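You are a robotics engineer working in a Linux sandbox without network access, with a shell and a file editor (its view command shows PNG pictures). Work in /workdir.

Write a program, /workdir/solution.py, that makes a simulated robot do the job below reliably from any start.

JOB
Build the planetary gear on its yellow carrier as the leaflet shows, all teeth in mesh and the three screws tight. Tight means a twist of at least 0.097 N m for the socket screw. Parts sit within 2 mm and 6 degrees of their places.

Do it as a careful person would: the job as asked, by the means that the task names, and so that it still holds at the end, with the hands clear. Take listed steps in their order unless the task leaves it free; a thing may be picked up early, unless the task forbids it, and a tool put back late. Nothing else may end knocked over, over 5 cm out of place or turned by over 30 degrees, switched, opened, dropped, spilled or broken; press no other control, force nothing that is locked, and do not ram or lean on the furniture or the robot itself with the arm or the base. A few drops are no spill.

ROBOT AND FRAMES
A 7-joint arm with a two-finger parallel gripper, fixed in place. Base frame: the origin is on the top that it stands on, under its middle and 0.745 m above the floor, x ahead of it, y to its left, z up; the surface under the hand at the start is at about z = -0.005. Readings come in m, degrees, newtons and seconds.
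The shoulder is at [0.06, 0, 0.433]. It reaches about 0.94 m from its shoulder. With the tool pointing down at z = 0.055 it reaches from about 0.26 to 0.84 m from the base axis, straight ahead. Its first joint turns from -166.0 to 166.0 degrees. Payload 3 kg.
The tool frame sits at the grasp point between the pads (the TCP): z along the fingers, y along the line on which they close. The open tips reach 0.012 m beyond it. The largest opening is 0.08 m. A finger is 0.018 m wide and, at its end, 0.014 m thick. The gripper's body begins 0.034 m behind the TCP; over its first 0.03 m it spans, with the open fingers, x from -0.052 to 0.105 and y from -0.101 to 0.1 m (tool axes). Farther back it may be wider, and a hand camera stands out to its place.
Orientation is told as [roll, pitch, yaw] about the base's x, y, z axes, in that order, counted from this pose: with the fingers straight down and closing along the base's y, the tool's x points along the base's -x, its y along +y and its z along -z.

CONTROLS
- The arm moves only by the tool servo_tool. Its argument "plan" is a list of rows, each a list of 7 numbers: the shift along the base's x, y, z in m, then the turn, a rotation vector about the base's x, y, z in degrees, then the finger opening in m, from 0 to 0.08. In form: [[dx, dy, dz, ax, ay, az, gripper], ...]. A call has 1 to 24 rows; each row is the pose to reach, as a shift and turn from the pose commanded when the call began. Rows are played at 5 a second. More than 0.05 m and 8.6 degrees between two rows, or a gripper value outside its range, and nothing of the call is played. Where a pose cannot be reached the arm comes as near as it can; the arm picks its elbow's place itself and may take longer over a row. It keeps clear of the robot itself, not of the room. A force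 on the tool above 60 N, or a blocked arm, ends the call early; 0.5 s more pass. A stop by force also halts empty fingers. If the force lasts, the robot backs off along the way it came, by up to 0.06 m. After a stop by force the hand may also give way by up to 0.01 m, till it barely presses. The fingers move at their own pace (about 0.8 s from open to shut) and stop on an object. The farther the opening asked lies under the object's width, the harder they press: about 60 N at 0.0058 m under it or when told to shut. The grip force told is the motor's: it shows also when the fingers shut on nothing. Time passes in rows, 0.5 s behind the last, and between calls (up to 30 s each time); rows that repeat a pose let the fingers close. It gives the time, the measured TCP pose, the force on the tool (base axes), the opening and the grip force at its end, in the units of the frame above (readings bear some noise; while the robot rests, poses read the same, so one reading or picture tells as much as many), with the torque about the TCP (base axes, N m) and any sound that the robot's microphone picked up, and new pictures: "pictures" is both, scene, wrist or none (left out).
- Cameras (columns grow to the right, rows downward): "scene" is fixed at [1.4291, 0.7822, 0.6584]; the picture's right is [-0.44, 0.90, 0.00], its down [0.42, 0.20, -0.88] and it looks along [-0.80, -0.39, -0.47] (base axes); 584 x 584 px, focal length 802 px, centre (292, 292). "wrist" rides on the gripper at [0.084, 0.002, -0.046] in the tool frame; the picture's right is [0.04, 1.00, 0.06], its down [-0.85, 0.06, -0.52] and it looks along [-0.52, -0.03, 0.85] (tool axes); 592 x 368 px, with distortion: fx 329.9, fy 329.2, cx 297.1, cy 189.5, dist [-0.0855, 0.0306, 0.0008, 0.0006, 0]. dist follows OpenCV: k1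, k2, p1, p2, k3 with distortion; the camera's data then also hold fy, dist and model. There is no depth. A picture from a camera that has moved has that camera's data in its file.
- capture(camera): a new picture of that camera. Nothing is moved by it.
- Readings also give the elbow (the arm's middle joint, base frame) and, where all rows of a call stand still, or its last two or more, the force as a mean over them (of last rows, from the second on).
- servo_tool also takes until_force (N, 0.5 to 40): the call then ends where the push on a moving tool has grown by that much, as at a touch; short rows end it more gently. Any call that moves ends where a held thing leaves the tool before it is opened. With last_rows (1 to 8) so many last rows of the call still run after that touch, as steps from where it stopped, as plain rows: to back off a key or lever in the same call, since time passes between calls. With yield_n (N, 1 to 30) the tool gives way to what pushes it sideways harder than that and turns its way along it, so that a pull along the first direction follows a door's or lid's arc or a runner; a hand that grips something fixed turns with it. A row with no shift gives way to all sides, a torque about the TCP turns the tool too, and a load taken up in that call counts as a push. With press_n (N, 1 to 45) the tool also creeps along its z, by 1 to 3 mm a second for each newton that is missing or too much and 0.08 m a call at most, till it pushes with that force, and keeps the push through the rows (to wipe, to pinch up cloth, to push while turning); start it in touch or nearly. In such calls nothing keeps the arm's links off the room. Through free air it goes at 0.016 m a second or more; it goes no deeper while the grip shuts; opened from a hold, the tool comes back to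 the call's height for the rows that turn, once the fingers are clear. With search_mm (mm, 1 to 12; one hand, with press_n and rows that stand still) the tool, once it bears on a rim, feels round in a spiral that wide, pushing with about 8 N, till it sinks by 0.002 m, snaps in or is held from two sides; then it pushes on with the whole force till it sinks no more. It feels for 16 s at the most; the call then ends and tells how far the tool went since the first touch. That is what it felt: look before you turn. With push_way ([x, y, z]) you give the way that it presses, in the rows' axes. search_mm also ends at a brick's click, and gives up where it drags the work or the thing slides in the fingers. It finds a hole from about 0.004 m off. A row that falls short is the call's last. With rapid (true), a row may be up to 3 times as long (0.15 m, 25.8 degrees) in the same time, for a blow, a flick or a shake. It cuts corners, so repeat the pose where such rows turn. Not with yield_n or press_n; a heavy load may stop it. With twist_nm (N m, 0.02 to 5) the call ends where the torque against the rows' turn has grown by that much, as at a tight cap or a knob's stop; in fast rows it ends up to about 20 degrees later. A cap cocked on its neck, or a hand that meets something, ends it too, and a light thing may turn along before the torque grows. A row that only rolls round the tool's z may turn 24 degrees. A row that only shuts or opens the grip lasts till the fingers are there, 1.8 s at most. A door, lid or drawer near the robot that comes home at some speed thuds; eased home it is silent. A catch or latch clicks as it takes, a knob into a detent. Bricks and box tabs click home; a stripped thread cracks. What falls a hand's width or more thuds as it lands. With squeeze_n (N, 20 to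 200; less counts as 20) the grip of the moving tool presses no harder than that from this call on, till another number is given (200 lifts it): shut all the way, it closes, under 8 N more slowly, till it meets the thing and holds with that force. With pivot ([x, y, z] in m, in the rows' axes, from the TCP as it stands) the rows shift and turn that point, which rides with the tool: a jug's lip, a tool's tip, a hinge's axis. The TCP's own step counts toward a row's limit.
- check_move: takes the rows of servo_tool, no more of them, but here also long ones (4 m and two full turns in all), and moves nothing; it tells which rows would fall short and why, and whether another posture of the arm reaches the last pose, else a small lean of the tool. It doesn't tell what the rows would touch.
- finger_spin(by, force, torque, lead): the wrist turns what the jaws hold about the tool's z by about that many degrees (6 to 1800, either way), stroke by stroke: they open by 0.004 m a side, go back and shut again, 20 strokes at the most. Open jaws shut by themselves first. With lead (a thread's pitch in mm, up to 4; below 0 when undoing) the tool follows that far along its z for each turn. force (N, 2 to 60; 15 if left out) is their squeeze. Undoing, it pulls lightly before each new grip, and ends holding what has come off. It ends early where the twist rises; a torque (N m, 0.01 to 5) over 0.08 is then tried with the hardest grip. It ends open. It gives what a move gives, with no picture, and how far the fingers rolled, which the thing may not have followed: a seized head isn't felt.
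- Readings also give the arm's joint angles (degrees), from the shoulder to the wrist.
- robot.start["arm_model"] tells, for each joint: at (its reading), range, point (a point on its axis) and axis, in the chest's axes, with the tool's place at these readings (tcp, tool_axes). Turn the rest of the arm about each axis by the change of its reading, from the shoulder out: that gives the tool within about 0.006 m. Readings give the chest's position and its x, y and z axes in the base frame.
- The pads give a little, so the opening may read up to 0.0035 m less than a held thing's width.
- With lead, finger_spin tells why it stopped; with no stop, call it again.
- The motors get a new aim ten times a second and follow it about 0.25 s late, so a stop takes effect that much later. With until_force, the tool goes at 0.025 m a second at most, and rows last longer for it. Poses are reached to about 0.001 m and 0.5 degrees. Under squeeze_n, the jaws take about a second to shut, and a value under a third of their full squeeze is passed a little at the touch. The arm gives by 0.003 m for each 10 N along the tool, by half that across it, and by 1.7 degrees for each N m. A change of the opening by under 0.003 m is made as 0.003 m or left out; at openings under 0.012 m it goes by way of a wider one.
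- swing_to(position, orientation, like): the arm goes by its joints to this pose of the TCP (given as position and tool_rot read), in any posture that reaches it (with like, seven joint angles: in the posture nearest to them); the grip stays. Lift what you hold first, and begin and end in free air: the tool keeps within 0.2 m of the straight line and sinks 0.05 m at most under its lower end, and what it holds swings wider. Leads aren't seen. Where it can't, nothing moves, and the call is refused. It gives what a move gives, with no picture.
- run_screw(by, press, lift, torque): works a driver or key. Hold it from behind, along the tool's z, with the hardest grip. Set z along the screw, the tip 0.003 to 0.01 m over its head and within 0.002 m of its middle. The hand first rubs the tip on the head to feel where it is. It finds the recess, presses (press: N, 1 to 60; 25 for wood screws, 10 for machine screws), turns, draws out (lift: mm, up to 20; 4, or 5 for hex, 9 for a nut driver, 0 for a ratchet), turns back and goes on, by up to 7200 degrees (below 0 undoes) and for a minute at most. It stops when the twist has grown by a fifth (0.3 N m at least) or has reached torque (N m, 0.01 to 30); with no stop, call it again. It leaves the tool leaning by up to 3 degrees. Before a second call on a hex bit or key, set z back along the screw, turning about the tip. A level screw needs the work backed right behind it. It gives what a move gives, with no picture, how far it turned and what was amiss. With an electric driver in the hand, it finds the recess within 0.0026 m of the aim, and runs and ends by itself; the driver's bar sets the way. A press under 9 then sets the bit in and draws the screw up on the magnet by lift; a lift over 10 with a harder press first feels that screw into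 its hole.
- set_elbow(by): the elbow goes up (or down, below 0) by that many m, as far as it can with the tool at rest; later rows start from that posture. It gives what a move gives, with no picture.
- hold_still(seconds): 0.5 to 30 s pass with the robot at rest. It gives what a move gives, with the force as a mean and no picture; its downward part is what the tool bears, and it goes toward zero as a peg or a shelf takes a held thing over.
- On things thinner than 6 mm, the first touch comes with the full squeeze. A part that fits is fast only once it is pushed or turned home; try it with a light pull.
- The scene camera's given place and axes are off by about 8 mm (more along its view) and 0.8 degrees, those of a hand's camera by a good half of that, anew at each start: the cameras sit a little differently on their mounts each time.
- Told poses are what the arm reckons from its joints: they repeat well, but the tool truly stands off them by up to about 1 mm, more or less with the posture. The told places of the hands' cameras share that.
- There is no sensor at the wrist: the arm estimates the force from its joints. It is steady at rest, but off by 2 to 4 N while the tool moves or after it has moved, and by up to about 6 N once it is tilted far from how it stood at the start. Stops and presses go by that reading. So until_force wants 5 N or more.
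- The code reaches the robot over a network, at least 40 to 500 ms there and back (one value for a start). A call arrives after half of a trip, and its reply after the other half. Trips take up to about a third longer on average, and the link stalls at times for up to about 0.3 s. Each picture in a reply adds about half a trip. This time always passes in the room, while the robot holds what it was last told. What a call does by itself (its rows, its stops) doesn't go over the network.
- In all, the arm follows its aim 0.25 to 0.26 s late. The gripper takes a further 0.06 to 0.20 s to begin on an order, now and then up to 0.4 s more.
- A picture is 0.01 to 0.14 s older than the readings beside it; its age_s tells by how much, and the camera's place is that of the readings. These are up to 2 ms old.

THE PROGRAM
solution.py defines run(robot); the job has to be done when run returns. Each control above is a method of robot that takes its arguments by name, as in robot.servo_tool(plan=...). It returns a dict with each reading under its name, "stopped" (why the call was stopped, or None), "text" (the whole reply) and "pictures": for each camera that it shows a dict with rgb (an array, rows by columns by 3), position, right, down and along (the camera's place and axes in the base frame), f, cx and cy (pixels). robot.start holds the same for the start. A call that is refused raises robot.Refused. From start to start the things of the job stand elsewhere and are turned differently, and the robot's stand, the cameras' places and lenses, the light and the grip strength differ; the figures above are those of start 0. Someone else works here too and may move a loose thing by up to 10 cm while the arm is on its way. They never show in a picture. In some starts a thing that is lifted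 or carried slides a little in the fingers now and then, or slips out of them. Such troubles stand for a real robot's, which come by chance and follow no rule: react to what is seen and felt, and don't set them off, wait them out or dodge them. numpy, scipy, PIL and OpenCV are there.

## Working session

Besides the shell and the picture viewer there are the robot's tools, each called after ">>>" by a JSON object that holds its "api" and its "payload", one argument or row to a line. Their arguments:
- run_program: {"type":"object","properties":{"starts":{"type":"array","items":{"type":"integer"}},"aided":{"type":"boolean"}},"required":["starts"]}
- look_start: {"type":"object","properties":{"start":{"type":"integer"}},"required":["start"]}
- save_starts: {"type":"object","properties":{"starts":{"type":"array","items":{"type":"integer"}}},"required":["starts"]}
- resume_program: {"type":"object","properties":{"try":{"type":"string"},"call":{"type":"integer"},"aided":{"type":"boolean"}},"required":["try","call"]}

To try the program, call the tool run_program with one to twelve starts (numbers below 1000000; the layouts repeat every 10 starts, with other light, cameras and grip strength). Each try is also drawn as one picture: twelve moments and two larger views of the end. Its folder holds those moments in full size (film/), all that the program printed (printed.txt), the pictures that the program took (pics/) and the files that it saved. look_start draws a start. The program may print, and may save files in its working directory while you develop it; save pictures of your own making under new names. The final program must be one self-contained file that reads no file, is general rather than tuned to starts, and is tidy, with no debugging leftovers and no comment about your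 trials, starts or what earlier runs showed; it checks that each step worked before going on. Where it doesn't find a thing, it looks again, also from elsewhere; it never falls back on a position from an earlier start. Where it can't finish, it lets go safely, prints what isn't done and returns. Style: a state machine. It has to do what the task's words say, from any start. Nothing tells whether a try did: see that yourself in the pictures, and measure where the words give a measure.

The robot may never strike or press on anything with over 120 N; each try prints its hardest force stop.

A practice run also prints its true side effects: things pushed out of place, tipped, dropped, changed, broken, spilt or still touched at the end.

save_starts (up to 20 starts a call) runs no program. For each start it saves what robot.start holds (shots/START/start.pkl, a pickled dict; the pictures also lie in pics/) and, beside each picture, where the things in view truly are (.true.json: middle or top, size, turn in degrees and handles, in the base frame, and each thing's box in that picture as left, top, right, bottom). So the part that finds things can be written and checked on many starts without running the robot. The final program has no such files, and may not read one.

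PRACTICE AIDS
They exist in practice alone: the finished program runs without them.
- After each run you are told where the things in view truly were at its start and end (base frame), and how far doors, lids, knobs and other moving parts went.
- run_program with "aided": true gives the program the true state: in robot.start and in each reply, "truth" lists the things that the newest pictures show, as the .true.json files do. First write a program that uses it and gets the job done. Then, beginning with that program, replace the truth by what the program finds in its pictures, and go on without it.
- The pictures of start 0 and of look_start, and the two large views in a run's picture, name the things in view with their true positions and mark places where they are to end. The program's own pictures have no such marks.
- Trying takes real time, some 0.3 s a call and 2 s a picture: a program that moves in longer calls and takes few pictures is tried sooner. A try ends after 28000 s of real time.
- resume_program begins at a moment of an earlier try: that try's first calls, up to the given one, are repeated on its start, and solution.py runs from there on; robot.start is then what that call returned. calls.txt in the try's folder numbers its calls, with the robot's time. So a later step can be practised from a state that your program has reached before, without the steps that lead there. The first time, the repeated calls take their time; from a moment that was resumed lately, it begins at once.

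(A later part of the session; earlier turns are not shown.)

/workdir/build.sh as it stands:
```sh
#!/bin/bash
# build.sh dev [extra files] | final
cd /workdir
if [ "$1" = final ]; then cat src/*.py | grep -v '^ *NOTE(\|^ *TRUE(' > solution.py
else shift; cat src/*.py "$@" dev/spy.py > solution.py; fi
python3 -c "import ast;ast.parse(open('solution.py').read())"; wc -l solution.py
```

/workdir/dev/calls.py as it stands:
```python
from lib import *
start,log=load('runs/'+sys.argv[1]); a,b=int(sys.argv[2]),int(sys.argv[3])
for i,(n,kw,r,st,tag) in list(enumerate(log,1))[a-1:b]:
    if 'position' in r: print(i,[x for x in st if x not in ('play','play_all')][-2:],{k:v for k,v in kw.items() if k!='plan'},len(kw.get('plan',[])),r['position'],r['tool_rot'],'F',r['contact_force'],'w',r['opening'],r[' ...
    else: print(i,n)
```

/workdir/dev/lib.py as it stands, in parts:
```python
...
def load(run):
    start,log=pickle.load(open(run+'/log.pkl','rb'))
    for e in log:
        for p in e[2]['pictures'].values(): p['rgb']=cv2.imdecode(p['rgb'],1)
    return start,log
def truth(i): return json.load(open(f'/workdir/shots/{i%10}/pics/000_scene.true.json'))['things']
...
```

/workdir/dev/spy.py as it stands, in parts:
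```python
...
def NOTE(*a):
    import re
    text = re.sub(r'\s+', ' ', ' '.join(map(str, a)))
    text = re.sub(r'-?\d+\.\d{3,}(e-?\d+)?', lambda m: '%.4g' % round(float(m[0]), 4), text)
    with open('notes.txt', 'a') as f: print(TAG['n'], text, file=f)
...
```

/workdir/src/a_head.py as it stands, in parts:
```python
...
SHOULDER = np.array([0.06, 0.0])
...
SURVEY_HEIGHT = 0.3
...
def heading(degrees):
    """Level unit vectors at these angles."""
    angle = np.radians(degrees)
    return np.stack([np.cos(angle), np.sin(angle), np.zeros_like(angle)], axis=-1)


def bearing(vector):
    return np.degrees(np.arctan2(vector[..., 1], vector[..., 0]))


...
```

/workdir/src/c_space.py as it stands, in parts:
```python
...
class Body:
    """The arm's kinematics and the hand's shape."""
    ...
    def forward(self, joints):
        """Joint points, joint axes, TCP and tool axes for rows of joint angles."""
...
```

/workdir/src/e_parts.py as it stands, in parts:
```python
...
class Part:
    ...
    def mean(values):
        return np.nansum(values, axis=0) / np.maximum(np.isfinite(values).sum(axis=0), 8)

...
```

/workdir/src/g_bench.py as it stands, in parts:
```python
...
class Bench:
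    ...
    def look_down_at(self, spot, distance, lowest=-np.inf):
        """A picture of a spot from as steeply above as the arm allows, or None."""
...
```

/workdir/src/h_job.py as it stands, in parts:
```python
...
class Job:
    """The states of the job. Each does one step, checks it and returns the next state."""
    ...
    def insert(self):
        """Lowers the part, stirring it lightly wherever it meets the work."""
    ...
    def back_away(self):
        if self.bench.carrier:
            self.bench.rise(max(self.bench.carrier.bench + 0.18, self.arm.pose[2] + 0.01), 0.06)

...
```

```bash
cd /workdir/dev && cat lib.py; cat > /tmp/q.py <<'E'
import sys; sys.path.insert(0,'/workdir/dev')
from lib import *
start,log=load('runs/027_start40')
for i in (290,293,296,298):
    n,kw,r,st,tag=log[i-1]; print(i,r['joint angles'],r['elbow'],r['position'],r['tool_rot'])
print(log[295][2]['text'])
print(np.array(log[295][1]['plan']).round(3))
print(log[293][4]['leaflet'], log[293][4]['carrier'],log[293][4]['key'])
E
cd /workdir && python3 /tmp/q.py; grep -n 'TROUBLE\|blocked' runs/027_start40/notes.txt | cut -c1-260
```

```text
import glob,pickle,json,sys,os
_ns=globals()
for _f in sorted(glob.glob('/workdir/src/*.py')): exec(compile(open(_f).read(),_f,'exec'),_ns)
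from PIL import Image
np.set_printoptions(precision=4,suppress=True,linewidth=170)
import warnings; warnings.simplefilter('ignore')
def load(run):
    start,log=pickle.load(open(run+'/log.pkl','rb'))
    for e in log:
        for p in e[2]['pictures'].values(): p['rgb']=cv2.imdecode(p['rgb'],1)
    return start,log
def truth(i): return json.load(open(f'/workdir/shots/{i%10}/pics/000_scene.true.json'))['things']
def show(colours): return np.clip(np.exp(np.nan_to_num(colours))-12,0,255).astype(np.uint8)
def grid(ims,cols,out='/workdir/v/m.png'):
    h=max(i.shape[0] for i in ims);w=max(i.shape[1] for i in ims)
    W=np.zeros((h*((len(ims)+cols-1)//cols),w*cols,3),np.uint8)
    for j,i in enumerate(ims): W[j//cols*h:j//cols*h+i.shape[0],j%cols*w:j%cols*w+i.shape[1]]=i
    Image.fromarray(W).save(out)
def survey_of(k,tags=('survey',)):
    mount,car,cast=pickle.load(open('/workdir/dev/cache.pkl','rb'))[k]
    start,log=load(f'/workdir/runs/006_start{k}')
    views=[]
    for e in log:
        if e[0]=='capture' and e[4]['k'] in tags:
            v=View(e[2]['pictures']['wrist']); v.remount(mount); v.cast=cast.astype(np.float32)
            pose=np.array([*last['position'],*last['tool_rot'][::-1]])
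            for side in (1,-1): v.blank(finger_points(last['opening'],side,2)@tool_axes(pose).T+pose[:3])
            views.append(v)
        if 'position' in e[2]: last=e[2]
    return views,Carrier(*car),start
exec(open('/workdir/dev/spy.py').read(),_ns)
def NOTE(*a): print(*a)
def job_at(start,log,i):
    # i: index (1-based) of a capture call
    last=next(e[2] for e in log[:i][::-1] if 'position' in e[2])
    class R:
        Refused=Exception
        def capture(self,camera): return log[i-1][2]
    R.start=start
    j=Job(R()); s=log[i-1][4]; restore(j,s); j.arm.reading=last; j.arm.pose=s['pose']
    return j
def caps(log,name): return [i for i,e in enumerate(log,1) if e[0]=='capture' and name in e[3]]
def view_at(start,log,i): return job_at(start,log,i).bench.snap()
def crop(v,kind,u,top,size=240):
    R=min(kind.radius,70)*u*1.25+0.003
    p=Plan(v,top,R,2*R/size); im=show(p.colours).copy()
    px=lambda q:tuple(((v.to_height(q,top[2])[:2]-top[:2]+R)/p.step*16).round().astype(int).tolist())
    for radius,depth,mix,side in kind.edges:
        c=top-UP*depth*u
        for q in c+spokes(24)*radius*u: cv2.circle(im,px(q),8,(0,255,255),-1,shift=4)
        pts=trace_circle(v,c,radius*u,1.4*MM,mix,72)
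        away=np.cos(np.radians(bearing(pts-c)-bearing(pts-v.place)))
        for q in pts[side*away>=0]: cv2.circle(im,px(q),12,(255,0,0),-1,shift=4)
    return im
def mcase(case):
    views=[]
    for r,s in case[1]:
        p=dict(r['pictures']['wrist']); p['rgb']=cv2.imdecode(p['rgb'],1); v=View(p); v.remount(s['mount']); v.cast=s['cast']
        for side in (1,-1): v.blank(finger_points(s['width'],side,1.5)@tool_axes(s['pose']).T+s['pose'][:3])
        views.append(v)
    k=next(k for k in ORDER if k.name==s['part'][0])
    return views,Part(k,*s['part'][1:4])
290 [-23.1, 29.3, 80.8, 128.2, 0.9, 41.1, 99.3] [0.2449, 0.01, 0.7021] [0.3286, 0.4869, 0.3519] [-0.1, 30.0, -45.1]
293 [-71.3, 51.6, 119.6, 158.4, -17.0, 68.7, 74.8] [0.1992, -0.1882, 0.6609] [0.1926, 0.2644, 0.3518] [0.1, 29.8, -0.1]
296 [-90.7, 52.5, 111.5, 148.1, -27.3, 86.1, 51.9] [0.134, -0.2329, 0.649] [0.3351, 0.1191, 0.3505] [0.3, 29.9, 0.1]
298 [-91.1, 53.0, 112.9, 147.5, -26.5, 87.5, 52.2] [0.132, -0.2342, 0.6489] [0.3347, 0.1191, 0.3605] [0.3, 30.0, 0.1]
time: 500.6
position: [0.3351, 0.1191, 0.3505]
tool_rot: [0.3, 29.9, 0.1]
contact_force: [1.0, -0.5, 1.1]
wrist_torque: [0.13, 0.25, 0.2]
opening: 0.0799
finger_force: 0.0
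joint angles: [-90.7, 52.5, 111.5, 148.1, -27.3, 86.1, 51.9]
elbow: [0.134, -0.2329, 0.649]
joints allow a turn about the tool's z of: [90.0, -290.0]
the forearm leant on something, up to 59 N
chest position: [0.0, 0.0, 0.433]
chest axes: [[1.0, 0.0, 0.0], [0.0, 1.0, 0.0], [0.0, 0.0, 1.0]]
hardest press of base, trunk or arm so far: 59 N
stops so far: 1
stopped in row 8: the arm was blocked (forearm on something outside); the commanded pose is now the measured one
[[ 0.019 -0.01  -0.    -0.002  0.004  0.003  0.08 ]
 [ 0.051 -0.031 -0.    -0.005  0.012  0.009  0.08 ]
 [ 0.08  -0.057 -0.    -0.008  0.019  0.014  0.08 ]
 [ 0.106 -0.086 -0.    -0.011  0.026  0.02   0.08 ]
 [ 0.128 -0.118 -0.    -0.015  0.034  0.025  0.08 ]
 [ 0.145 -0.152 -0.    -0.018  0.041  0.031  0.08 ]
 [ 0.158 -0.189 -0.    -0.021  0.049  0.036  0.08 ]
 [ 0.166 -0.227 -0.    -0.024  0.056  0.042  0.08 ]
 [ 0.169 -0.248 -0.    -0.026  0.06   0.045  0.08 ]
 [ 0.169 -0.248 -0.    -0.026  0.06   0.045  0.08 ]]
(array([ 0.4286, -0.059 ,  0.0906]), array([0.203 , 0.1533, 0.0737]), array([[-0.9368, -0.1722, -0.3044],
       [ 0.3497, -0.4613, -0.8154],
       [ 0.    ,  0.8704, -0.4924]])) (array([0.4358, 0.2555, 0.016 ]), 51.15595819085117, 1.0507302038753639) [(array([0.0361, 0.2917, 0.1105]), 0.010507302038753639), (array([0.0361, 0.2917, 0.1105]), array([0.0125, 0.0345, 0.0125]), array([[-0.353 , -0.9356,  0.    ],
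       [ 0.9356, -0.353 ,  0.    ],
       [ 0.    ,  0.    ,  1.    ]]))]
104:279 TROUBLE the needle bearing is not where it was
106:296 ! go stopped in row 8: the arm was blocked (forearm on something outside); {'the forearm leant on something, up to 59 N': '', 'hardest press of base, trunk or arm so far': '59 N'}
107:296 TROUBLE a move ended early (stopped in row 8: the arm was blocked (forearm on something outside); the commanded pose is now the measured one)
115:313 ! go stopped in row 8: the arm was blocked (forearm on something outside); {'the forearm leant on something, up to 73 N': '', 'hardest press of base, trunk or arm so far': '73 N'}
116:313 TROUBLE a move ended early (stopped in row 8: the arm was blocked (forearm on something outside); the commanded pose is now the measured one)
126:331 ! go stopped in row 8: the arm was blocked (forearm on something outside); {'the forearm leant on something, up to 69 N': '', 'hardest press of base, trunk or arm so far': '73 N'}
127:331 TROUBLE a move ended early (stopped in row 8: the arm was blocked (forearm on something outside); the commanded pose is now the measured one)
135:348 ! go stopped in row 8: the arm was blocked (forearm on something outside); {'the forearm leant on something, up to 52 N': '', 'hardest press of base, trunk or arm so far': '73 N'}
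136:348 TROUBLE a move ended early (stopped in row 8: the arm was blocked (forearm on something outside); the commanded pose is now the measured one)
144:365 ! go stopped in row 8: the arm was blocked (forearm on something outside); {'the forearm leant on something, up to 116 N': '', 'hardest press of base, trunk or arm so far': '115 N'}
145:365 TROUBLE a move ended early (stopped in row 8: the arm was blocked (forearm on something outside); the commanded pose is now the measured one)
153:382 ! go stopped in row 8: the arm was blocked; the commanded pose is now the m {'the forearm leant on something, up to 70 N': '', 'hardest press of base, trunk or arm so far': '115 N'}
154:382 TROUBLE a move ended early (stopped in row 8: the arm was blocked; the commanded pose is now the measured one)
```

View /workdir/runs/027_start40/film.png

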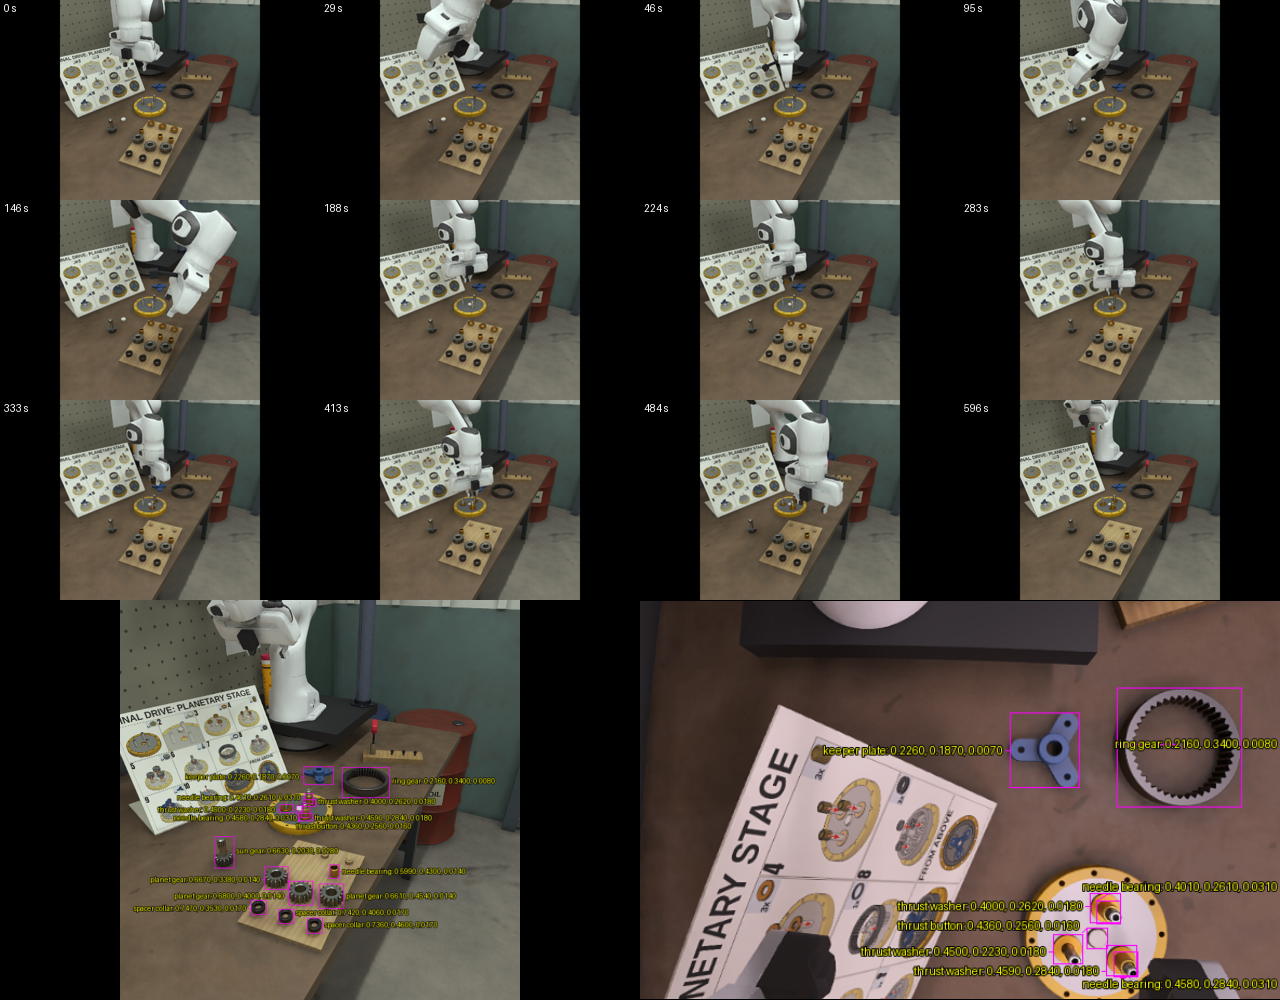

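```bash
cd /workdir && cat > /tmp/q.py <<'E'
import sys; sys.path.insert(0,'/workdir/dev')
from lib import *
def ld(run): return pickle.load(open(run+'/log.pkl','rb'))
start,log=ld('runs/027_start40')
print(log[294][2]['text'])
for i in range(255,297):
    n,kw,r,st,tag=log[i-1]
    if 'joint angles' in r: print(i,st[1:3],r['joint angles'],r['elbow'],r['position'],r['tool_rot'])
for k in range(40,50):
    start,log=ld(f'runs/027_start{k}')
    R=[(i,e[2]) for i,e in enumerate(log,1) if 'joint angles' in e[2]]
    J=np.array([r['joint angles'] for i,r in R]); E=np.array([r['elbow'] for i,r in R]); P=np.array([r['position'] for i,r in R])
    b=Body(start); pts=b.forward(np.radians(J))[0]
    az=bearing(pts[:,5,:2]-SHOULDER); lat=((E[:,:2]-SHOULDER)*heading(az+90)[:,:2]).sum(1)
    fw=((E[:,:2]-SHOULDER)*heading(az)[:,:2]).sum(1)
    print(k,'lat range',lat.min().round(3),lat.max().round(3),'pct>0.1',(abs(lat)>0.1).mean().round(2),'fw',fw.min().round(3),fw.max().round(3),'Ey',E[:,1].min(),E[:,1].max(),'j3',J[:,2].min(),J[:,2].max(), 'leaf',log[[i for i,e in enumerate(log) if e[0]=='capture'][-1]][4]['leaflet'][0])
E
python3 /tmp/q.py
```

```text
every row is in reach
257 ['carry', 'travel'] [-12.1, 38.0, 37.7, 139.7, -69.7, 23.8, 72.0] [0.3111, -0.0021, 0.6418] [0.4008, 0.262, 0.0945] [-0.1, 0.1, 15.3]
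258 ['insert', 'feel'] [-9.8, 40.5, 34.9, 138.0, -72.9, 23.0, 74.5] [0.321, 0.0031, 0.629] [0.4007, 0.2612, 0.0774] [-0.2, 0.1, 15.2]
259 ['insert', 'feel'] [-9.0, 41.3, 33.9, 137.4, -74.0, 22.7, 75.8] [0.3239, 0.005, 0.625] [0.4009, 0.2614, 0.0719] [-0.1, 0.0, 14.8]
260 ['insert', 'feel'] [-6.4, 46.7, 30.5, 133.7, -80.2, 22.1, 80.3] [0.3421, 0.011, 0.5979] [0.4011, 0.2615, 0.0402] [-0.1, 0.0, 14.8]
261 ['release', 'jaws'] [-6.3, 46.8, 30.4, 133.5, -80.4, 22.1, 80.4] [0.3421, 0.0109, 0.5971] [0.401, 0.2613, 0.0393] [-0.1, 0.0, 14.8]
262 ['release', 'go'] [-12.0, 37.8, 37.5, 139.8, -69.6, 23.6, 72.5] [0.3102, -0.002, 0.6432] [0.4005, 0.2612, 0.0947] [-0.1, 0.0, 14.7]
264 ['check_seat', 'look_at_carrier'] [-16.2, 29.8, 43.5, 143.3, -56.7, 24.2, 86.4] [0.277, -0.0042, 0.677] [0.408, 0.2618, 0.1393] [0.1, -0.2, -9.0]
266 ['check_seat', 'touch'] [-16.2, 29.8, 43.5, 143.4, -56.6, 24.1, 86.3] [0.2771, -0.004, 0.6778] [0.408, 0.2617, 0.1394] [0.1, -0.2, -9.0]
268 ['check_seat', 'touch'] [-8.3, 35.5, 34.3, 140.5, -66.3, 20.9, 94.4] [0.303, 0.0109, 0.6512] [0.4005, 0.2613, 0.0973] [0.1, -0.2, -8.9]
269 ['check_seat', 'touch'] [-3.4, 42.8, 28.2, 135.6, -75.4, 19.3, 101.5] [0.3301, 0.0228, 0.616] [0.4009, 0.2616, 0.0537] [0.1, -0.2, -8.9]
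270 ['check_seat', 'touch'] [-8.4, 35.6, 34.2, 140.5, -66.6, 20.9, 94.6] [0.3041, 0.0108, 0.65] [0.4007, 0.2607, 0.0968] [0.1, -0.2, -9.0]
272 ['succeed', 'rise'] [-9.6, 34.3, 35.6, 141.4, -64.7, 21.3, 93.1] [0.2979, 0.0091, 0.656] [0.4005, 0.2607, 0.1049] [0.1, -0.2, -9.0]
273 ['succeed', 'jaws'] [-9.5, 34.3, 35.6, 141.3, -64.7, 21.3, 93.1] [0.2979, 0.0091, 0.656] [0.4005, 0.2608, 0.1048] [0.1, -0.2, -8.9]
275 ['look_at_part', 'travel'] [13.7, 74.4, 38.4, 61.3, -44.6, 57.9, 59.7] [0.36, 0.1259, 0.456] [0.6694, 0.45, 0.0935] [0.1, 0.2, -6.1]
278 ['look_at_part', 'travel'] [10.4, 68.0, 39.1, 77.4, -47.9, 51.6, 68.0] [0.362, 0.108, 0.492] [0.6147, 0.4541, 0.0904] [0.2, 0.1, -6.1]
281 ['recover', 'let_go'] [7.1, 59.4, 43.4, 81.9, -44.7, 56.8, 67.4] [0.3528, 0.0941, 0.542] [0.6147, 0.4542, 0.1746] [0.1, 0.2, -6.1]
282 ['recover', 'let_go'] [7.1, 59.4, 43.4, 81.9, -44.7, 56.8, 67.4] [0.3528, 0.0941, 0.542] [0.6147, 0.4542, 0.1745] [0.1, 0.2, -6.1]
284 ['find_carrier_again', 'look_down_at'] [-28.2, 44.1, 62.9, 112.6, -22.1, 73.6, 47.4] [0.312, -0.052, 0.6341] [0.4903, 0.28, 0.2516] [0.1, 30.0, 0.2]
287 ['find_parts', 'overview'] [9.4, 60.1, 50.1, 56.6, -12.0, 78.0, 88.7] [0.3461, 0.1121, 0.5449] [0.6269, 0.5088, 0.3513] [0.0, 30.0, -44.7]
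290 ['find_parts', 'overview'] [-23.1, 29.3, 80.8, 128.2, 0.9, 41.1, 99.3] [0.2449, 0.01, 0.7021] [0.3286, 0.4869, 0.3519] [-0.1, 30.0, -45.1]
293 ['find_parts', 'overview'] [-71.3, 51.6, 119.6, 158.4, -17.0, 68.7, 74.8] [0.1992, -0.1882, 0.6609] [0.1926, 0.2644, 0.3518] [0.1, 29.8, -0.1]
296 ['find_parts', 'overview'] [-90.7, 52.5, 111.5, 148.1, -27.3, 86.1, 51.9] [0.134, -0.2329, 0.649] [0.3351, 0.1191, 0.3505] [0.3, 29.9, 0.1]
40 lat range -0.253 0.027 pct>0.1 0.86 fw -0.05 0.321 Ey -0.2441 0.219 j3 -14.2 119.6 leaf [ 0.4286 -0.059   0.0906]
41 lat range -0.091 0.223 pct>0.1 0.49 fw -0.059 0.326 Ey -0.2901 0.0899 j3 -88.8 15.7 leaf [ 0.5786 -0.2331  0.1053]
42 lat range -0.128 0.144 pct>0.1 0.05 fw -0.098 0.325 Ey -0.0769 0.3211 j3 -93.9 52.6 leaf [-0.0317  0.5011  0.0868]
43 lat range -0.107 0.233 pct>0.1 0.1 fw -0.057 0.325 Ey -0.098 0.2781 j3 -88.2 47.9 leaf [0.3618 0.4508 0.1027]
44 lat range -0.13 0.143 pct>0.1 0.12 fw -0.055 0.325 Ey -0.1301 0.2861 j3 -92.5 54.0 leaf [0.2692 0.5312 0.0891]
45 lat range -0.173 0.133 pct>0.1 0.27 fw -0.027 0.326 Ey -0.2719 0.0761 j3 -24.1 57.2 leaf [0.4213 0.2408 0.0932]
46 lat range -0.162 0.145 pct>0.1 0.04 fw -0.04 0.326 Ey -0.2701 0.263 j3 -78.7 54.3 leaf [0.3325 0.4258 0.1   ]
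47 lat range -0.218 0.175 pct>0.1 0.1 fw -0.044 0.323 Ey -0.2159 0.292 j3 -115.6 61.0 leaf [ 0.4364 -0.096   0.0967]
48 lat range -0.148 0.237 pct>0.1 0.47 fw -0.077 0.323 Ey -0.18 0.2829 j3 -80.0 33.7 leaf [0.2514 0.4222 0.0923]
49 lat range -0.086 0.193 pct>0.1 0.06 fw -0.021 0.327 Ey -0.0281 0.3169 j3 -75.7 61.5 leaf [0.1293 0.6079 0.0981]
```

```bash
cd /workdir && cat dev/mkres.py; cat dev/ed.py; python3 dev/mkres.py 027_start40 279 exp; cat dev/res.py | cut -c1-300; cat > dev/exp.py <<'E'
def exp(self):
    b, arm = self.bench, self.arm
    def up(by=0.3):
        t = arm.reading['time']; j = arm.reading['joint angles']; e = arm.reading['elbow']
        try: arm.reading = self.robot.set_elbow(by=by)
        except self.robot.Refused as x: NOTE('refused', x); return
        r = arm.reading
        NOTE('elbow', j, e, '->', r['joint angles'], r['elbow'], r['time'] - t, (arm.measured - arm.pose) * [1000, 1000, 1000, 1, 1, 1], r['stopped'])
    up(); NOTE(arm.reading['text']); up(); NOTE(arm.reading['text'])
    self.back_away(); up()
    c = b.carrier.centre
    b.look_down_at(c, 0.32, b.carrier.bench + 0.17); up()
    for spot in c + heading(bearing(c[:2] - SHOULDER) + 30 + 60 * np.arange(6)) * 0.3:
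        b.look_down_at(spot, 0.42, SURVEY_HEIGHT); up()
Job.exp = exp
E
./build.sh dev dev/res.py dev/exp.py
```

```text
# mkres.py run call state  -> dev/res.py that restores the job's state at that capture call
from lib import *
start,log=load('runs/'+sys.argv[1]); i=int(sys.argv[2])
s=next(e[4] for e in log[:i][::-1] if e[4]); last=dict(next(e[2] for e in log[:i][::-1] if 'position' in e[2]))
if log[i-1][0]!='capture':
    s['cmd']=np.array([*last['position'],s['cmd'][3]+wrap(last['tool_rot'][2]-s['cmd'][3]),0,0]); s['width']=last['opening']
st=dict(start.get('first',start)); pickle.dump((s,st,last),open('/workdir/dev/res.pkl','wb'))
open('/workdir/dev/res.py','w').write(f'''

import pickle as _p
_S, _ST, _LAST = _p.load(open('/workdir/dev/res.pkl', 'rb'))
_b = Bench.__init__
def _bi(self, robot):
    robot.start = _ST
    _b(self, robot)
Bench.__init__ = _bi
_fc = Job.find_carrier
def _first(self):
    Job.find_carrier = _fc
    restore(self, _S)
    self.arm.reading, self.arm.pose, self.arm.opening = _LAST, _S.get('cmd', _S['pose']), min(_S['width'], 0.08)
    return self.{sys.argv[3]}
Job.find_carrier = _first
''')
def sub(f,a,b,n=1):
    f='/workdir/'+(f if '/' in f else 'src/'+f); s=open(f).read(); assert s.count(a)>=1,(f,a)
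    assert n==0 or s.count(a)==1,('many',a)
    open(f,'w').write(s.replace(a,b))
def cut(f,a,b,new):
    f='/workdir/src/'+f; s=open(f).read(); i=s.index(a); j=s.index(b,i) if b else len(s)
    open(f,'w').write(s[:i]+new+s[j:])


import pickle as _p
_S, _ST, _LAST = _p.load(open('/workdir/dev/res.pkl', 'rb'))
_b = Bench.__init__
def _bi(self, robot):
    robot.start = _ST
    _b(self, robot)
Bench.__init__ = _bi
_fc = Job.find_carrier
def _first(self):
    Job.find_carrier = _fc
    restore(self, _S)
    self.arm.reading, self.arm.pose, self.arm.opening = _LAST, _S.get('cmd', _S['pose']), min(_S['width'], 0.08)
    return self.exp
Job.find_carrier = _first
1790 solution.py
```

>>> {"api": "resume_program", "payload": {
  "try": "027_start40",
  "call": 279
}}

```text
start 40: the program ran to its end; ended at 517 s after 33 calls; force stops 0; side effects: none; picture: runs/028_start40/film.png
truly, at the start (base frame, m): thrust washer middle [0.55, 0.44, 0.015], turned 28.0 degrees; thrust washer middle [0.554, 0.387, 0.015], turned -168.0 degrees; thrust washer middle [0.56, 0.333, 0.015], turned 165.0 degrees; needle bearing middle [0.615, 0.455, 0.014], turned 150.0 degrees; needle bearing middle [0.617, 0.409, 0.014], turned 81.0 degrees; needle bearing middle [0.624, 0.326, 0.014], turned -177.0 degrees; planet gear middle [0.661, 0.454, 0.014], turned -62.0 degrees; planet gear middle [0.68, 0.4, 0.014], turned -21.0 degrees; planet gear middle [0.667, 0.338, 0.014], turned 127.0 degrees; spacer collar middle [0.736, 0.46, 0.017], turned -174.0 degrees; spacer collar middle [0.742, 0.406, 0.017], turned -89.0 degrees; spacer collar middle [0.747, 0.353, 0.017], turned 156.0 degrees; thrust button middle [0.577, 0.196, -0.001], turned -170.0 degrees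; sun gear middle [0.663, 0.203, 0.028], turned 165.0 degrees; ring gear middle [0.216, 0.34, 0.008], turned -161.0 degrees; keeper plate middle [0.226, 0.187, 0.007], turned -178.0 degrees
truly, at the end (base frame, m): thrust washer middle [0.459, 0.284, 0.018], turned 25.0 degrees; thrust washer middle [0.4, 0.262, 0.018], turned 165.0 degrees; thrust washer middle [0.45, 0.223, 0.018], turned 145.0 degrees; needle bearing middle [0.599, 0.43, 0.014], turned 148.0 degrees; needle bearing middle [0.458, 0.284, 0.031], turned 79.0 degrees; needle bearing middle [0.401, 0.261, 0.031], turned 179.0 degrees; planet gear middle [0.661, 0.454, 0.014], turned -62.0 degrees; planet gear middle [0.68, 0.4, 0.014], turned -21.0 degrees; planet gear middle [0.667, 0.338, 0.014], turned 127.0 degrees; spacer collar middle [0.736, 0.46, 0.017], turned -174.0 degrees; spacer collar middle [0.742, 0.406, 0.017], turned -89.0 degrees; spacer collar middle [0.747, 0.353, 0.017], turned 156.0 degrees; thrust button middle [0.436, 0.256, 0.016], turned 175.0 degrees; sun gear middle [0.663, 0.203, 0.028], turned 165.0 degrees; ring gear middle [0.216, 0.34, 0.008], turned -161.0 degrees; keeper plate middle [0.226, 0.187, 0.007], turned -178.0 degrees
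Not done, because None: 1 x needle bearing not fitted; 3 x planet gear not fitted; 1 x sun gear not fitted; 1 x ring gear not fitted; 3 x spacer collar not fitted; 1 x keeper plate not fitted; 3 x socket screw not tight
```

```bash
cd /workdir && cut -c1-700 runs/028_start40/notes.txt
```

```text
1 ! _guard {'out of reach, approached as far as the arm can': 'row 1'}
1 elbow [10.4, 68.0, 39.1, 77.4, -47.9, 51.6, 68.0] [0.362, 0.108, 0.492] -> [32.0, 58.7, 9.1, 80.0, -11.1, 42.2, 51.2] [0.318, 0.177, 0.5272] 2.0 [-0.1407 -0.1009 0.0721 -0.07 0.17 0.14 ] None
1 time: 483.1 position: [0.6144, 0.4541, 0.0903] tool_rot: [0.2, 0.2, -6.1] contact_force: [-1.6, 0.7, 1.4] wrist_torque: [0.1, -0.05, 0.03] opening: 0.0799 finger_force: 0.2 joint angles: [32.0, 58.7, 9.1, 80.0, -11.1, 42.2, 51.2] elbow: [0.318, 0.177, 0.5272] out of reach, approached as far as the arm can: row 1 chest position: [0.0, 0.0, 0.433] chest axes: [[1.0, 0.0001, 0.0], [-0.0001, 1.0, 0.0], [0.0, 0.0, 1.0]]
2 ! _guard {'out of reach, approached as far as the arm can': 'row 1'}
2 elbow [32.0, 58.7, 9.1, 80.0, -11.1, 42.2, 51.2] [0.318, 0.177, 0.5272] -> [32.0, 58.7, 9.1, 79.9, -11.3, 42.2, 51.3] [0.318, 0.177, 0.5272] 1.0 [-0.2407 -0.0009 -0.0279 -0.07 0.17 0.04 ] None
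2 time: 484.1 position: [0.6143, 0.4542, 0.0902] tool_rot: [0.1, 0.2, -6.1] contact_force: [-1.5, 0.6, 1.8] wrist_torque: [0.13, -0.05, 0.04] opening: 0.0799 finger_force: 0.1 joint angles: [32.0, 58.7, 9.1, 79.9, -11.3, 42.2, 51.3] elbow: [0.318, 0.177, 0.5272] out of reach, approached as far as the arm can: row 1 chest position: [0.0, 0.0, 0.433] chest axes: [[1.0, 0.0, 0.0], [0.0, 1.0, 0.0], [0.0, 0.0, 1.0]]
5 ! _guard {'out of reach, approached as far as the arm can': 'row 1'}
5 elbow [31.2, 48.9, 10.1, 84.1, -10.0, 47.8, 50.8] [0.3019, 0.1639, 0.5791] -> [31.2, 48.9, 10.1, 84.1, -10.0, 47.8, 50.8] [0.3019, 0.1639, 0.5791] 1.0 [-0.0285 0.4193 -0.3038 -0.049 0.119 0.028 ] None
9 ! _guard {'out of reach, approached as far as the arm can': 'row 1'}
9 elbow [10.5, 24.1, 19.2, 113.4, 6.9, 70.1, 25.9] [0.2521, 0.063, 0.6899] -> [10.5, 24.1, 19.1, 113.4, 6.9, 70.1, 25.9] [0.2521, 0.063, 0.6899] 1.3 [-0.0248 0.1613 0.2238 0.04 -0.14 -0.07 ] None
13 ! _guard {'out of reach, approached as far as the arm can': 'row 1'}
13 elbow [25.9, 51.4, 16.4, 56.2, 17.1, 78.8, 77.4] [0.3161, 0.15, 0.569] -> [25.8, 51.3, 16.4, 56.2, 17.1, 78.8, 77.4] [0.3161, 0.15, 0.569] 1.3 [-0.1106 0.1625 -0.0255 0.21 -0.07 0. ] None
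17 ! _guard {'out of reach, approached as far as the arm can': 'row 1'}
17 elbow [28.2, 6.6, 26.6, 126.3, 36.7, 48.6, 74.7] [0.139, 0.084, 0.7379] -> [28.2, 6.6, 26.6, 126.3, 36.7, 48.7, 74.7] [0.139, 0.084, 0.7379] 1.3 [ 0.7356 -0.1652 -0.2955 -0.07 0.07 0. ] None
21 ! _guard {'out of reach, approached as far as the arm can': 'row 1'}
21 elbow [29.2, -28.8, 20.6, 156.9, 31.9, 75.8, 30.7] [-0.028, -0.0162, 0.747] -> [44.6, -27.3, 5.4, 157.6, 26.2, 72.4, 36.2] [0.004, -0.0451, 0.7519] 1.6 [ 0.1262 0.126 -0.5255 -0.24 0.07 -0.03 ] None
25 ! _guard {'out of reach, approached as far as the arm can': 'row 1'}
25 elbow [20.0, -18.7, -17.3, 147.9, -3.1, 80.0, 6.3] [0.0431, -0.0318, 0.7579] -> [20.0, -18.7, -17.2, 147.9, -3.1, 80.0, 6.3] [0.0431, -0.0318, 0.7579] 1.3 [ 0.009 0.0883 0.4045 0.07 0. -0.1 ] None
29 ! _guard {'out of reach, approached as far as the arm can': 'row 1'}
29 elbow [16.8, 34.9, -18.2, 79.6, 9.7, 97.3, -2.6] [0.3018, 0.0459, 0.648] -> [16.8, 34.8, -18.2, 79.7, 9.7, 97.3, -2.6] [0.3018, 0.0459, 0.648] 1.3 [ 0.1027 0.2761 -0.2355 0.07 0. -0.07 ] None
33 ! _guard {'out of reach, approached as far as the arm can': 'row 1'}
33 elbow [21.0, 46.3, -16.5, 64.5, 42.8, 78.1, 72.1] [0.3329, 0.08, 0.5942] -> [21.0, 46.3, -16.4, 64.5, 42.8, 78.1, 72.0] [0.3329, 0.0791, 0.594] 1.3 [-0.3571 -0.2833 -0.0155 -0.04 0. 0.1 ] None
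33 cpu 1
```

```bash
cd /workdir && for k in 40 41 42 43 44 45 46 47 48 49; do echo -n "$k: "; grep ' seat \| keeper [-0-9]' runs/027_start$k/notes.txt | sed 's/^[0-9]* //; s/seat //; s/keeper /k/' | python3 -c "
import sys,re
print(' '.join(re.sub(r'-?\d+\.\d+',lambda m:'%.1f'%float(m[0]),l.strip()).replace('[ ','[').replace(' ]',']').strip('[]').replace(' ',',') for l in sys.stdin))"; done; grep -n 'stopped' runs/027_start4[1-9]/notes.txt | grep -v 'torque grew' | cut -c1-220
```

```text
40: 0.3 0.2 0.2 0.2 0.4 0.5
41: -0.4 -0.3 -0.2 -0.1 0.1 0.1 -0.1 -0.0 -0.1 -0.0 -0.4 0.3,0.1,-0.1 0.4 0.0 0.3 1.4 k1.2 k1.4 k1.4
42: -0.6 -0.5 -0.6 -0.6 -0.3 -0.3 -0.4 -0.3 -0.6 -0.5 -0.5 -0.1,-0.2,-0.2 0.2 -0.1 -0.0 0.9 k1.1 k0.9 k1.0
43: 0.2 0.3 0.2 0.4 0.2 0.3 0.4 0.6 0.3 0.4 -0.1 0.5,0.3,0.4 0.6 0.6 0.6 1.6 k1.6 k1.7 k1.8
44: 1.4 1.5 1.2 1.2 1.2 1.0 1.1 1.2 1.0 1.1 0.5 1.4,1.2,1.0 1.1 1.1 1.0 1.8 k2.0 k1.9 k2.1
45: -0.0 0.3 0.2 0.2 0.2 0.3 0.3 0.1 0.2 -0.0 -0.4 0.2,0.4,0.3 0.3 0.6 0.3 1.0 k1.6 k1.5 k1.5
46: 0.6 0.9 0.7 0.9 0.7 0.6 0.6 0.6 0.7 0.5 0.4 0.7,0.8,0.8 0.9 0.8 1.0 1.5 k1.7 k1.9 k1.7
47: -0.0 0.3 0.3 0.3 0.3 0.4 0.5 0.3 0.4 0.4 0.2 0.2,0.4,0.3 0.3 0.5 0.5 3.1 1.3 k1.6 k1.5 k1.6
48: 0.5 0.5 0.4 0.5 0.2 0.1 0.2 0.3 0.2 0.3 -0.3 0.4,0.5,0.4 0.5 0.5 0.6 1.8 k1.6 k1.5 k1.5
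49: 0.1 0.2 -0.2 -0.2 -0.1 -0.1 -0.1 -0.0 0.1 -0.2 -0.6 -0.0,-0.0,-0.0 0.1 -0.1 0.1 0.6 k1.1 k1.0 k1.1
runs/027_start41/notes.txt:186:561 ! go stopped in row 5: the held thing left the tool; the commanded pose is {}
runs/027_start41/notes.txt:187:561 TROUBLE a move ended early (stopped in row 5: the held thing left the tool; the commanded pose is now the measured one)
runs/027_start41/notes.txt:227:670 ! probe stopped in row 17: the force on the tool passed its limit at 60 N (the {}
runs/027_start45/notes.txt:115:304 ! run stopped in row 2: it sank and bears again, or is held from two sides; {}
runs/027_start45/notes.txt:117:305 ! run stopped in row 2: it sank and bears again, or is held from two sides; {}
runs/027_start45/notes.txt:127:332 ! go stopped in row 4: the held thing left the tool; the commanded pose is {'heard': 'thud'}
runs/027_start45/notes.txt:128:332 TROUBLE a move ended early (stopped in row 4: the held thing left the tool; the commanded pose is now the measured one)
runs/027_start47/notes.txt:226:674 ! probe stopped in row 17: the force on the tool passed its limit at 60 N (the {}
runs/027_start48/notes.txt:116:312 ! go stopped in row 5: the held thing left the tool; the commanded pose is {}
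runs/027_start48/notes.txt:117:312 TROUBLE a move ended early (stopped in row 5: the held thing left the tool; the commanded pose is now the measured one)
```

```bash
cd /workdir && python3 dev/calls.py 027_start41 655 672; python3 dev/calls.py 027_start47 660 676;  cat > /tmp/q.py <<'E'
import sys; sys.path.insert(0,'/workdir/dev')
from lib import *
def ld(run): return pickle.load(open(run+'/log.pkl','rb'))
start,log=ld('runs/027_start47')
print(log[673][2]['text']); print((np.array(log[673][1]['plan'])[:,2]*1000).round(1), log[672][2]['time'])
E
python3 /tmp/q.py
```

```text
655 ['travel', 'go'] {} 9 [0.263, -0.4116, 0.1366] [-0.2, 0.0, -93.9] F [0.8, 1.8, -2.2] w 0.0338 38.6 
656 capture
657 check_move
658 ['travel', 'go'] {} 3 [0.2578, -0.4396, 0.1277] [-0.2, -0.1, -94.4] F [0.4, 1.8, -2.3] w 0.0338 38.9 
659 ['feel', 'probe'] {'until_force': 7} 8 [0.2584, -0.4397, 0.1128] [-0.2, 0.0, -94.4] F [0.2, 1.2, -2.1] w 0.0338 39.5 
660 ['feel', 'probe'] {'until_force': 7} 5 [0.2576, -0.4398, 0.1062] [0.5, 0.2, -94.4] F [0.2, 1.0, -2.7] w 0.0338 39.1 
661 ['feel', 'probe'] {'until_force': 12} 14 [0.2577, -0.4401, 0.0741] [0.3, 0.1, -94.4] F [0.8, 2.3, 4.4] w 0.0338 39.0 
662 ['release', 'jaws'] {} 3 [0.2577, -0.44, 0.0742] [0.2, 0.1, -94.3] F [0.7, 0.5, -0.8] w 0.0369 0.0 
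663 ['release', 'go'] {} 7 [0.2577, -0.4395, 0.1276] [0.2, 0.1, -94.3] F [-0.8, 1.5, 0.3] w 0.0369 0.1 
664 check_move
665 ['travel', 'go'] {} 8 [0.28, -0.423, 0.1366] [0.5, 0.0, -139.3] F [-0.1, 0.7, -0.9] w 0.0794 0.2 
666 capture
667 ['touch', 'jaws'] {} 3 [0.28, -0.423, 0.1367] [0.5, 0.0, -139.2] F [0.1, 0.6, -1.0] w 0.0213 0.0 
668 check_move
669 ['travel', 'go'] {} 3 [0.2579, -0.4387, 0.13] [0.0, -0.2, -139.2] F [-0.2, 1.7, -1.4] w 0.0213 0.2 
670 ['feel', 'probe'] {'until_force': 7} 19 [0.258, -0.4394, 0.0858] [0.0, -0.2, -139.2] F [0.6, 1.4, -0.3] w 0.0213 0.1 row 17: the f
671 ['touch', 'go'] {} 6 [0.2579, -0.4391, 0.1292] [0.0, -0.2, -139.2] F [0.6, 0.7, -1.2] w 0.0213 0.0 
672 ['succeed', 'jaws'] {} 3 [0.2578, -0.4392, 0.1291] [0.0, -0.2, -139.2] F [0.5, 0.6, -1.3] w 0.0794 0.0 
660 capture
661 check_move
662 ['travel', 'go'] {} 3 [0.3251, 0.2761, 0.1241] [-0.1, 0.1, 48.6] F [-1.1, -0.1, -2.9] w 0.0333 42.5 
663 ['feel', 'probe'] {'until_force': 7} 8 [0.3259, 0.2756, 0.1091] [-0.1, 0.1, 48.6] F [-0.1, -0.8, -3.0] w 0.0333 43.0 
664 ['feel', 'probe'] {'until_force': 7} 5 [0.3255, 0.2766, 0.1032] [-0.1, 0.1, 49.1] F [-0.2, -1.0, -3.1] w 0.0333 43.1 
665 ['feel', 'probe'] {'until_force': 12} 14 [0.3255, 0.2755, 0.0715] [-0.2, 0.1, 49.1] F [0.2, -0.4, 1.6] w 0.0333 42.6 
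666 ['release', 'jaws'] {} 3 [0.3254, 0.2754, 0.0714] [-0.1, 0.1, 49.1] F [-0.2, -0.2, -1.2] w 0.0372 0.0 
667 ['release', 'go'] {} 7 [0.3258, 0.276, 0.1245] [-0.2, 0.0, 49.0] F [-1.0, 0.0, -1.3] w 0.0372 0.0 
668 check_move
669 ['travel', 'go'] {} 3 [0.3099, 0.2489, 0.1357] [-0.2, 0.0, 48.5] F [0.2, 0.3, -2.1] w 0.0801 0.0 
670 capture
671 ['touch', 'jaws'] {} 3 [0.3099, 0.249, 0.1356] [-0.2, 0.0, 48.5] F [0.1, 0.5, -2.1] w 0.0216 0.0 
672 check_move
673 ['travel', 'go'] {} 3 [0.3246, 0.2752, 0.1261] [-0.2, 0.0, 48.5] F [-1.0, 0.2, -0.4] w 0.0216 0.0 
674 ['feel', 'probe'] {'until_force': 7} 19 [0.3253, 0.2754, 0.0823] [0.3, -0.2, 48.5] F [-0.3, 0.1, -0.7] w 0.0216 0.1 row 17: the f
675 ['touch', 'go'] {} 6 [0.325, 0.2752, 0.1263] [-0.2, -0.1, 48.5] F [-0.8, -0.2, -1.1] w 0.0216 0.1 
676 ['succeed', 'jaws'] {} 3 [0.325, 0.2752, 0.1262] [-0.2, -0.1, 48.5] F [-0.7, -0.2, -1.1] w 0.0801 0.0 
time: 1115.4
position: [0.3253, 0.2754, 0.0823]
tool_rot: [0.3, -0.2, 48.5]
contact_force: [-0.3, 0.1, -0.7]
wrist_torque: [-0.17, -0.14, 0.04]
opening: 0.0216
finger_force: 0.1
joint angles: [43.9, 27.6, 0.3, 153.5, -7.7, -1.3, 3.2]
elbow: [0.2181, 0.1519, 0.6752]
joints allow a turn about the tool's z of: [170.0, -260.0]
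chest position: [0.0002, -0.0001, 0.4331]
chest axes: [[1.0, 0.0, 0.0], [0.0, 1.0, 0.0], [0.0, 0.0, 1.0]]
stops so far: 1, the hardest at 60 N
stopped in row 17: the force on the tool passed its limit at 60 N (the readings are from after the stop); the commanded pose is now the measured one
[ -2.9  -6.1  -9.3 -12.5 -15.7 -18.9 -22.1 -25.3 -28.5 -31.7 -34.9 -38.1 -41.3 -42.8 -44.3 -45.8 -47.3 -48.8 -50.3] 1111.5
```

```bash
cd /workdir && cat > /tmp/q.py <<'E'
import sys,re; sys.path.insert(0,'/workdir/dev')
from lib import *
for d in sorted(glob.glob('runs/0[12]*')):
    try: start,log=pickle.load(open(d+'/log.pkl','rb'))
    except Exception as e: continue
    for i,e in enumerate(log,1):
        s=e[2].get('stopped') or ''
        if 'passed its limit' in s:
            pl=np.array(e[1].get('plan',[[0]*7])); row=int(re.findall(r'row (\d+)',s)[0]) if 'row' in s else 0
            st=np.linalg.norm(np.diff(np.vstack([[0,0,0],pl[:,:3]]),axis=0),axis=1)*1000
            print(d[5:],i,e[3][1:3],re.findall(r'at \d+ N',s),'row',row,'/',len(pl),st[max(0,row-6):row].round(1),e[2]['joint angles'][4:6],e[2]['opening'],{k:v for k,v in e[1].items() if k!='plan'})
E
python3 /tmp/q.py
```

```text
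011_start0 12 ['exp', 'play'] ['at 60 N'] row 1 / 1 [0.] [13.1, 4.3] 0.0159 {'pictures': 'wrist'}
016_start27 634 ['reach_screw', 'touch'] ['at 60 N'] row 6 / 7 [2.2 3.9 3.9 3.9 3.9 2.2] [49.6, 6.6] 0.0154 {'until_force': 6}
016_start28 88 ['insert', 'feel'] ['at 60 N'] row 5 / 5 [2.2 4.  4.  2.2 0. ] [-65.0, 22.6] 0.0176 {'until_force': 7}
026_start34 43 ['_guard', 'exp'] ['at 60 N'] row 12 / 12 [1.5 1.5 1.5 1.5 1.5 1.5] [73.4, 31.2] 0.0267 {'until_force': 7}
027_start41 670 ['check_seat', 'touch'] ['at 60 N'] row 17 / 19 [3.2 3.2 1.5 1.5 1.5 1.5] [52.8, 20.2] 0.0213 {'until_force': 7}
027_start47 674 ['check_seat', 'touch'] ['at 60 N'] row 17 / 19 [3.2 3.2 1.5 1.5 1.5 1.5] [-7.7, -1.3] 0.0216 {'until_force': 7}
```

```bash
cd /workdir && cat > /tmp/q.py <<'E'
import sys,re; sys.path.insert(0,'/workdir/dev')
from lib import *
for k in range(10):
    T=truth(k); out=[]
    ring=[t for t in T if t['name'].startswith('ring')]; car=[t for t in T if 'carrier' in t['name']]
    for t in T:
        if t['name'][:6] in('keeper','socket','ring g') or 'carrier' in t['name']: out.append((t['name'][:6],t.get('size'),t['centre'][2]))
    print(k,out)
E
python3 /tmp/q.py | cut -c1-330; for k in 41 42 43 44 45 46 47 48 49; do echo -n "$k: "; grep ' measure ' runs/027_start$k/notes.txt | python3 -c "
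import sys,re
o=[]
for l in sys.stdin:
    v=[float(x) for x in re.findall(r'-?\d+\.?\d*(?:e-?\d+)?',l)]; w=l.split()
    o.append((w[2] if w[2] in('planet','sun','ring','keeper') else w[3])[:2]+'%.1f'%v[6])
print(' '.join(o))"; done
```

```text
0 [('ring g', [0.132, 0.132, 0.025], 0.008), ('keeper', [0.087, 0.079, 0.023], 0.007)]
1 [('ring g', [0.129, 0.129, 0.025], 0.008), ('keeper', [0.085, 0.077, 0.023], 0.007)]
2 [('ring g', [0.13, 0.13, 0.025], 0.003), ('keeper', [0.086, 0.078, 0.023], 0.002)]
3 [('ring g', [0.117, 0.117, 0.022], 0.007), ('keeper', [0.077, 0.07, 0.021], 0.006)]
4 [('ring g', [0.118, 0.118, 0.023], 0.007), ('keeper', [0.078, 0.07, 0.021], 0.006)]
5 [('ring g', [0.119, 0.119, 0.023], 0.006), ('keeper', [0.079, 0.071, 0.021], 0.005)]
6 [('ring g', [0.118, 0.118, 0.023], 0.005), ('keeper', [0.078, 0.071, 0.021], 0.004)]
7 [('ring g', [0.129, 0.129, 0.025], 0.005), ('keeper', [0.085, 0.077, 0.023], 0.004)]
8 [('ring g', [0.121, 0.121, 0.023], 0.003), ('keeper', [0.08, 0.072, 0.021], 0.002)]
9 [('ring g', [0.118, 0.118, 0.023], 0.009), ('keeper', [0.078, 0.07, 0.021], 0.008)]
41: bu-1.4 wa0.7 wa0.5 wa1.6 be-0.0 be-1.1 be-0.2 pl-0.3 pl0.3 pl-0.1 su-1.0 ri-0.6 co0.9 co0.3 co0.6 co1.3 ke-0.1 sc1.1 sc4.4 sc3.1
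42: bu-0.3 wa-2.2 wa-0.7 wa-0.9 be-0.6 be-1.8 be-0.7 pl-1.7 pl-1.4 pl-1.0 su-1.3 ri-0.9 co-1.6 co-1.0 co-1.2 ke-0.8 ke-0.3 sc-1.3 sc-0.5 sc-1.4
43: bu-0.8 wa1.3 wa1.0 wa0.5 be0.5 be-0.1 be0.2 pl-0.1 pl0.6 pl-0.5 su-0.4 ri0.0 co0.4 co0.6 co0.8 co0.3 ke-8.2 ke-9.0 sc2.3 sc-0.4 sc-0.5
44: bu0.6 wa0.6 wa0.4 wa0.5 be-0.3 be-0.2 be-0.4 pl-1.0 pl-0.4 pl0.3 su0.1 ri0.5 co0.2 co0.8 co0.0 ke0.1 sc0.9 sc-0.3 sc0.7
45: bu0.1 wa-0.2 wa-0.6 wa-0.5 be-1.0 be-0.8 be0.2 pl0.2 pl-0.3 pl-0.0 pl0.0 su0.6 ri-0.4 co-0.3 co0.5 co-0.0 ke-0.2 sc0.2 sc-0.9 sc0.1
46: bu-0.6 wa0.5 wa0.9 wa0.7 be0.6 be0.4 be-0.0 pl0.3 pl0.7 pl0.1 su-0.3 ri0.3 co0.8 co0.6 co0.2 co0.5 co-0.4 ke0.7 sc4.0 sc0.5 sc3.9
47: bu-1.0 wa-0.4 wa-0.5 wa-0.2 be-0.9 be0.0 be-1.2 pl-0.9 pl-1.9 pl-1.2 su-0.4 ri-0.4 co0.0 co-0.9 co-0.3 ke0.2 ke-1.5 sc4.1 sc3.7 sc0.3
48: bu-0.0 wa-0.5 wa-0.8 wa-0.5 be-1.1 be-0.2 be-0.3 pl-1.1 pl0.3 pl1.0 pl-2.2 pl-0.8 su0.4 ri0.2 co-0.8 co-0.5 co-1.2 ke0.9 sc3.9 sc3.7 sc3.2
49: bu-0.2 wa1.4 wa1.8 wa2.1 be0.5 be1.8 be0.3 pl1.6 pl1.3 pl1.2 su0.3 ri-0.1 co1.6 co1.4 co1.7 ke0.7 sc0.7 sc1.1 sc0.8
```

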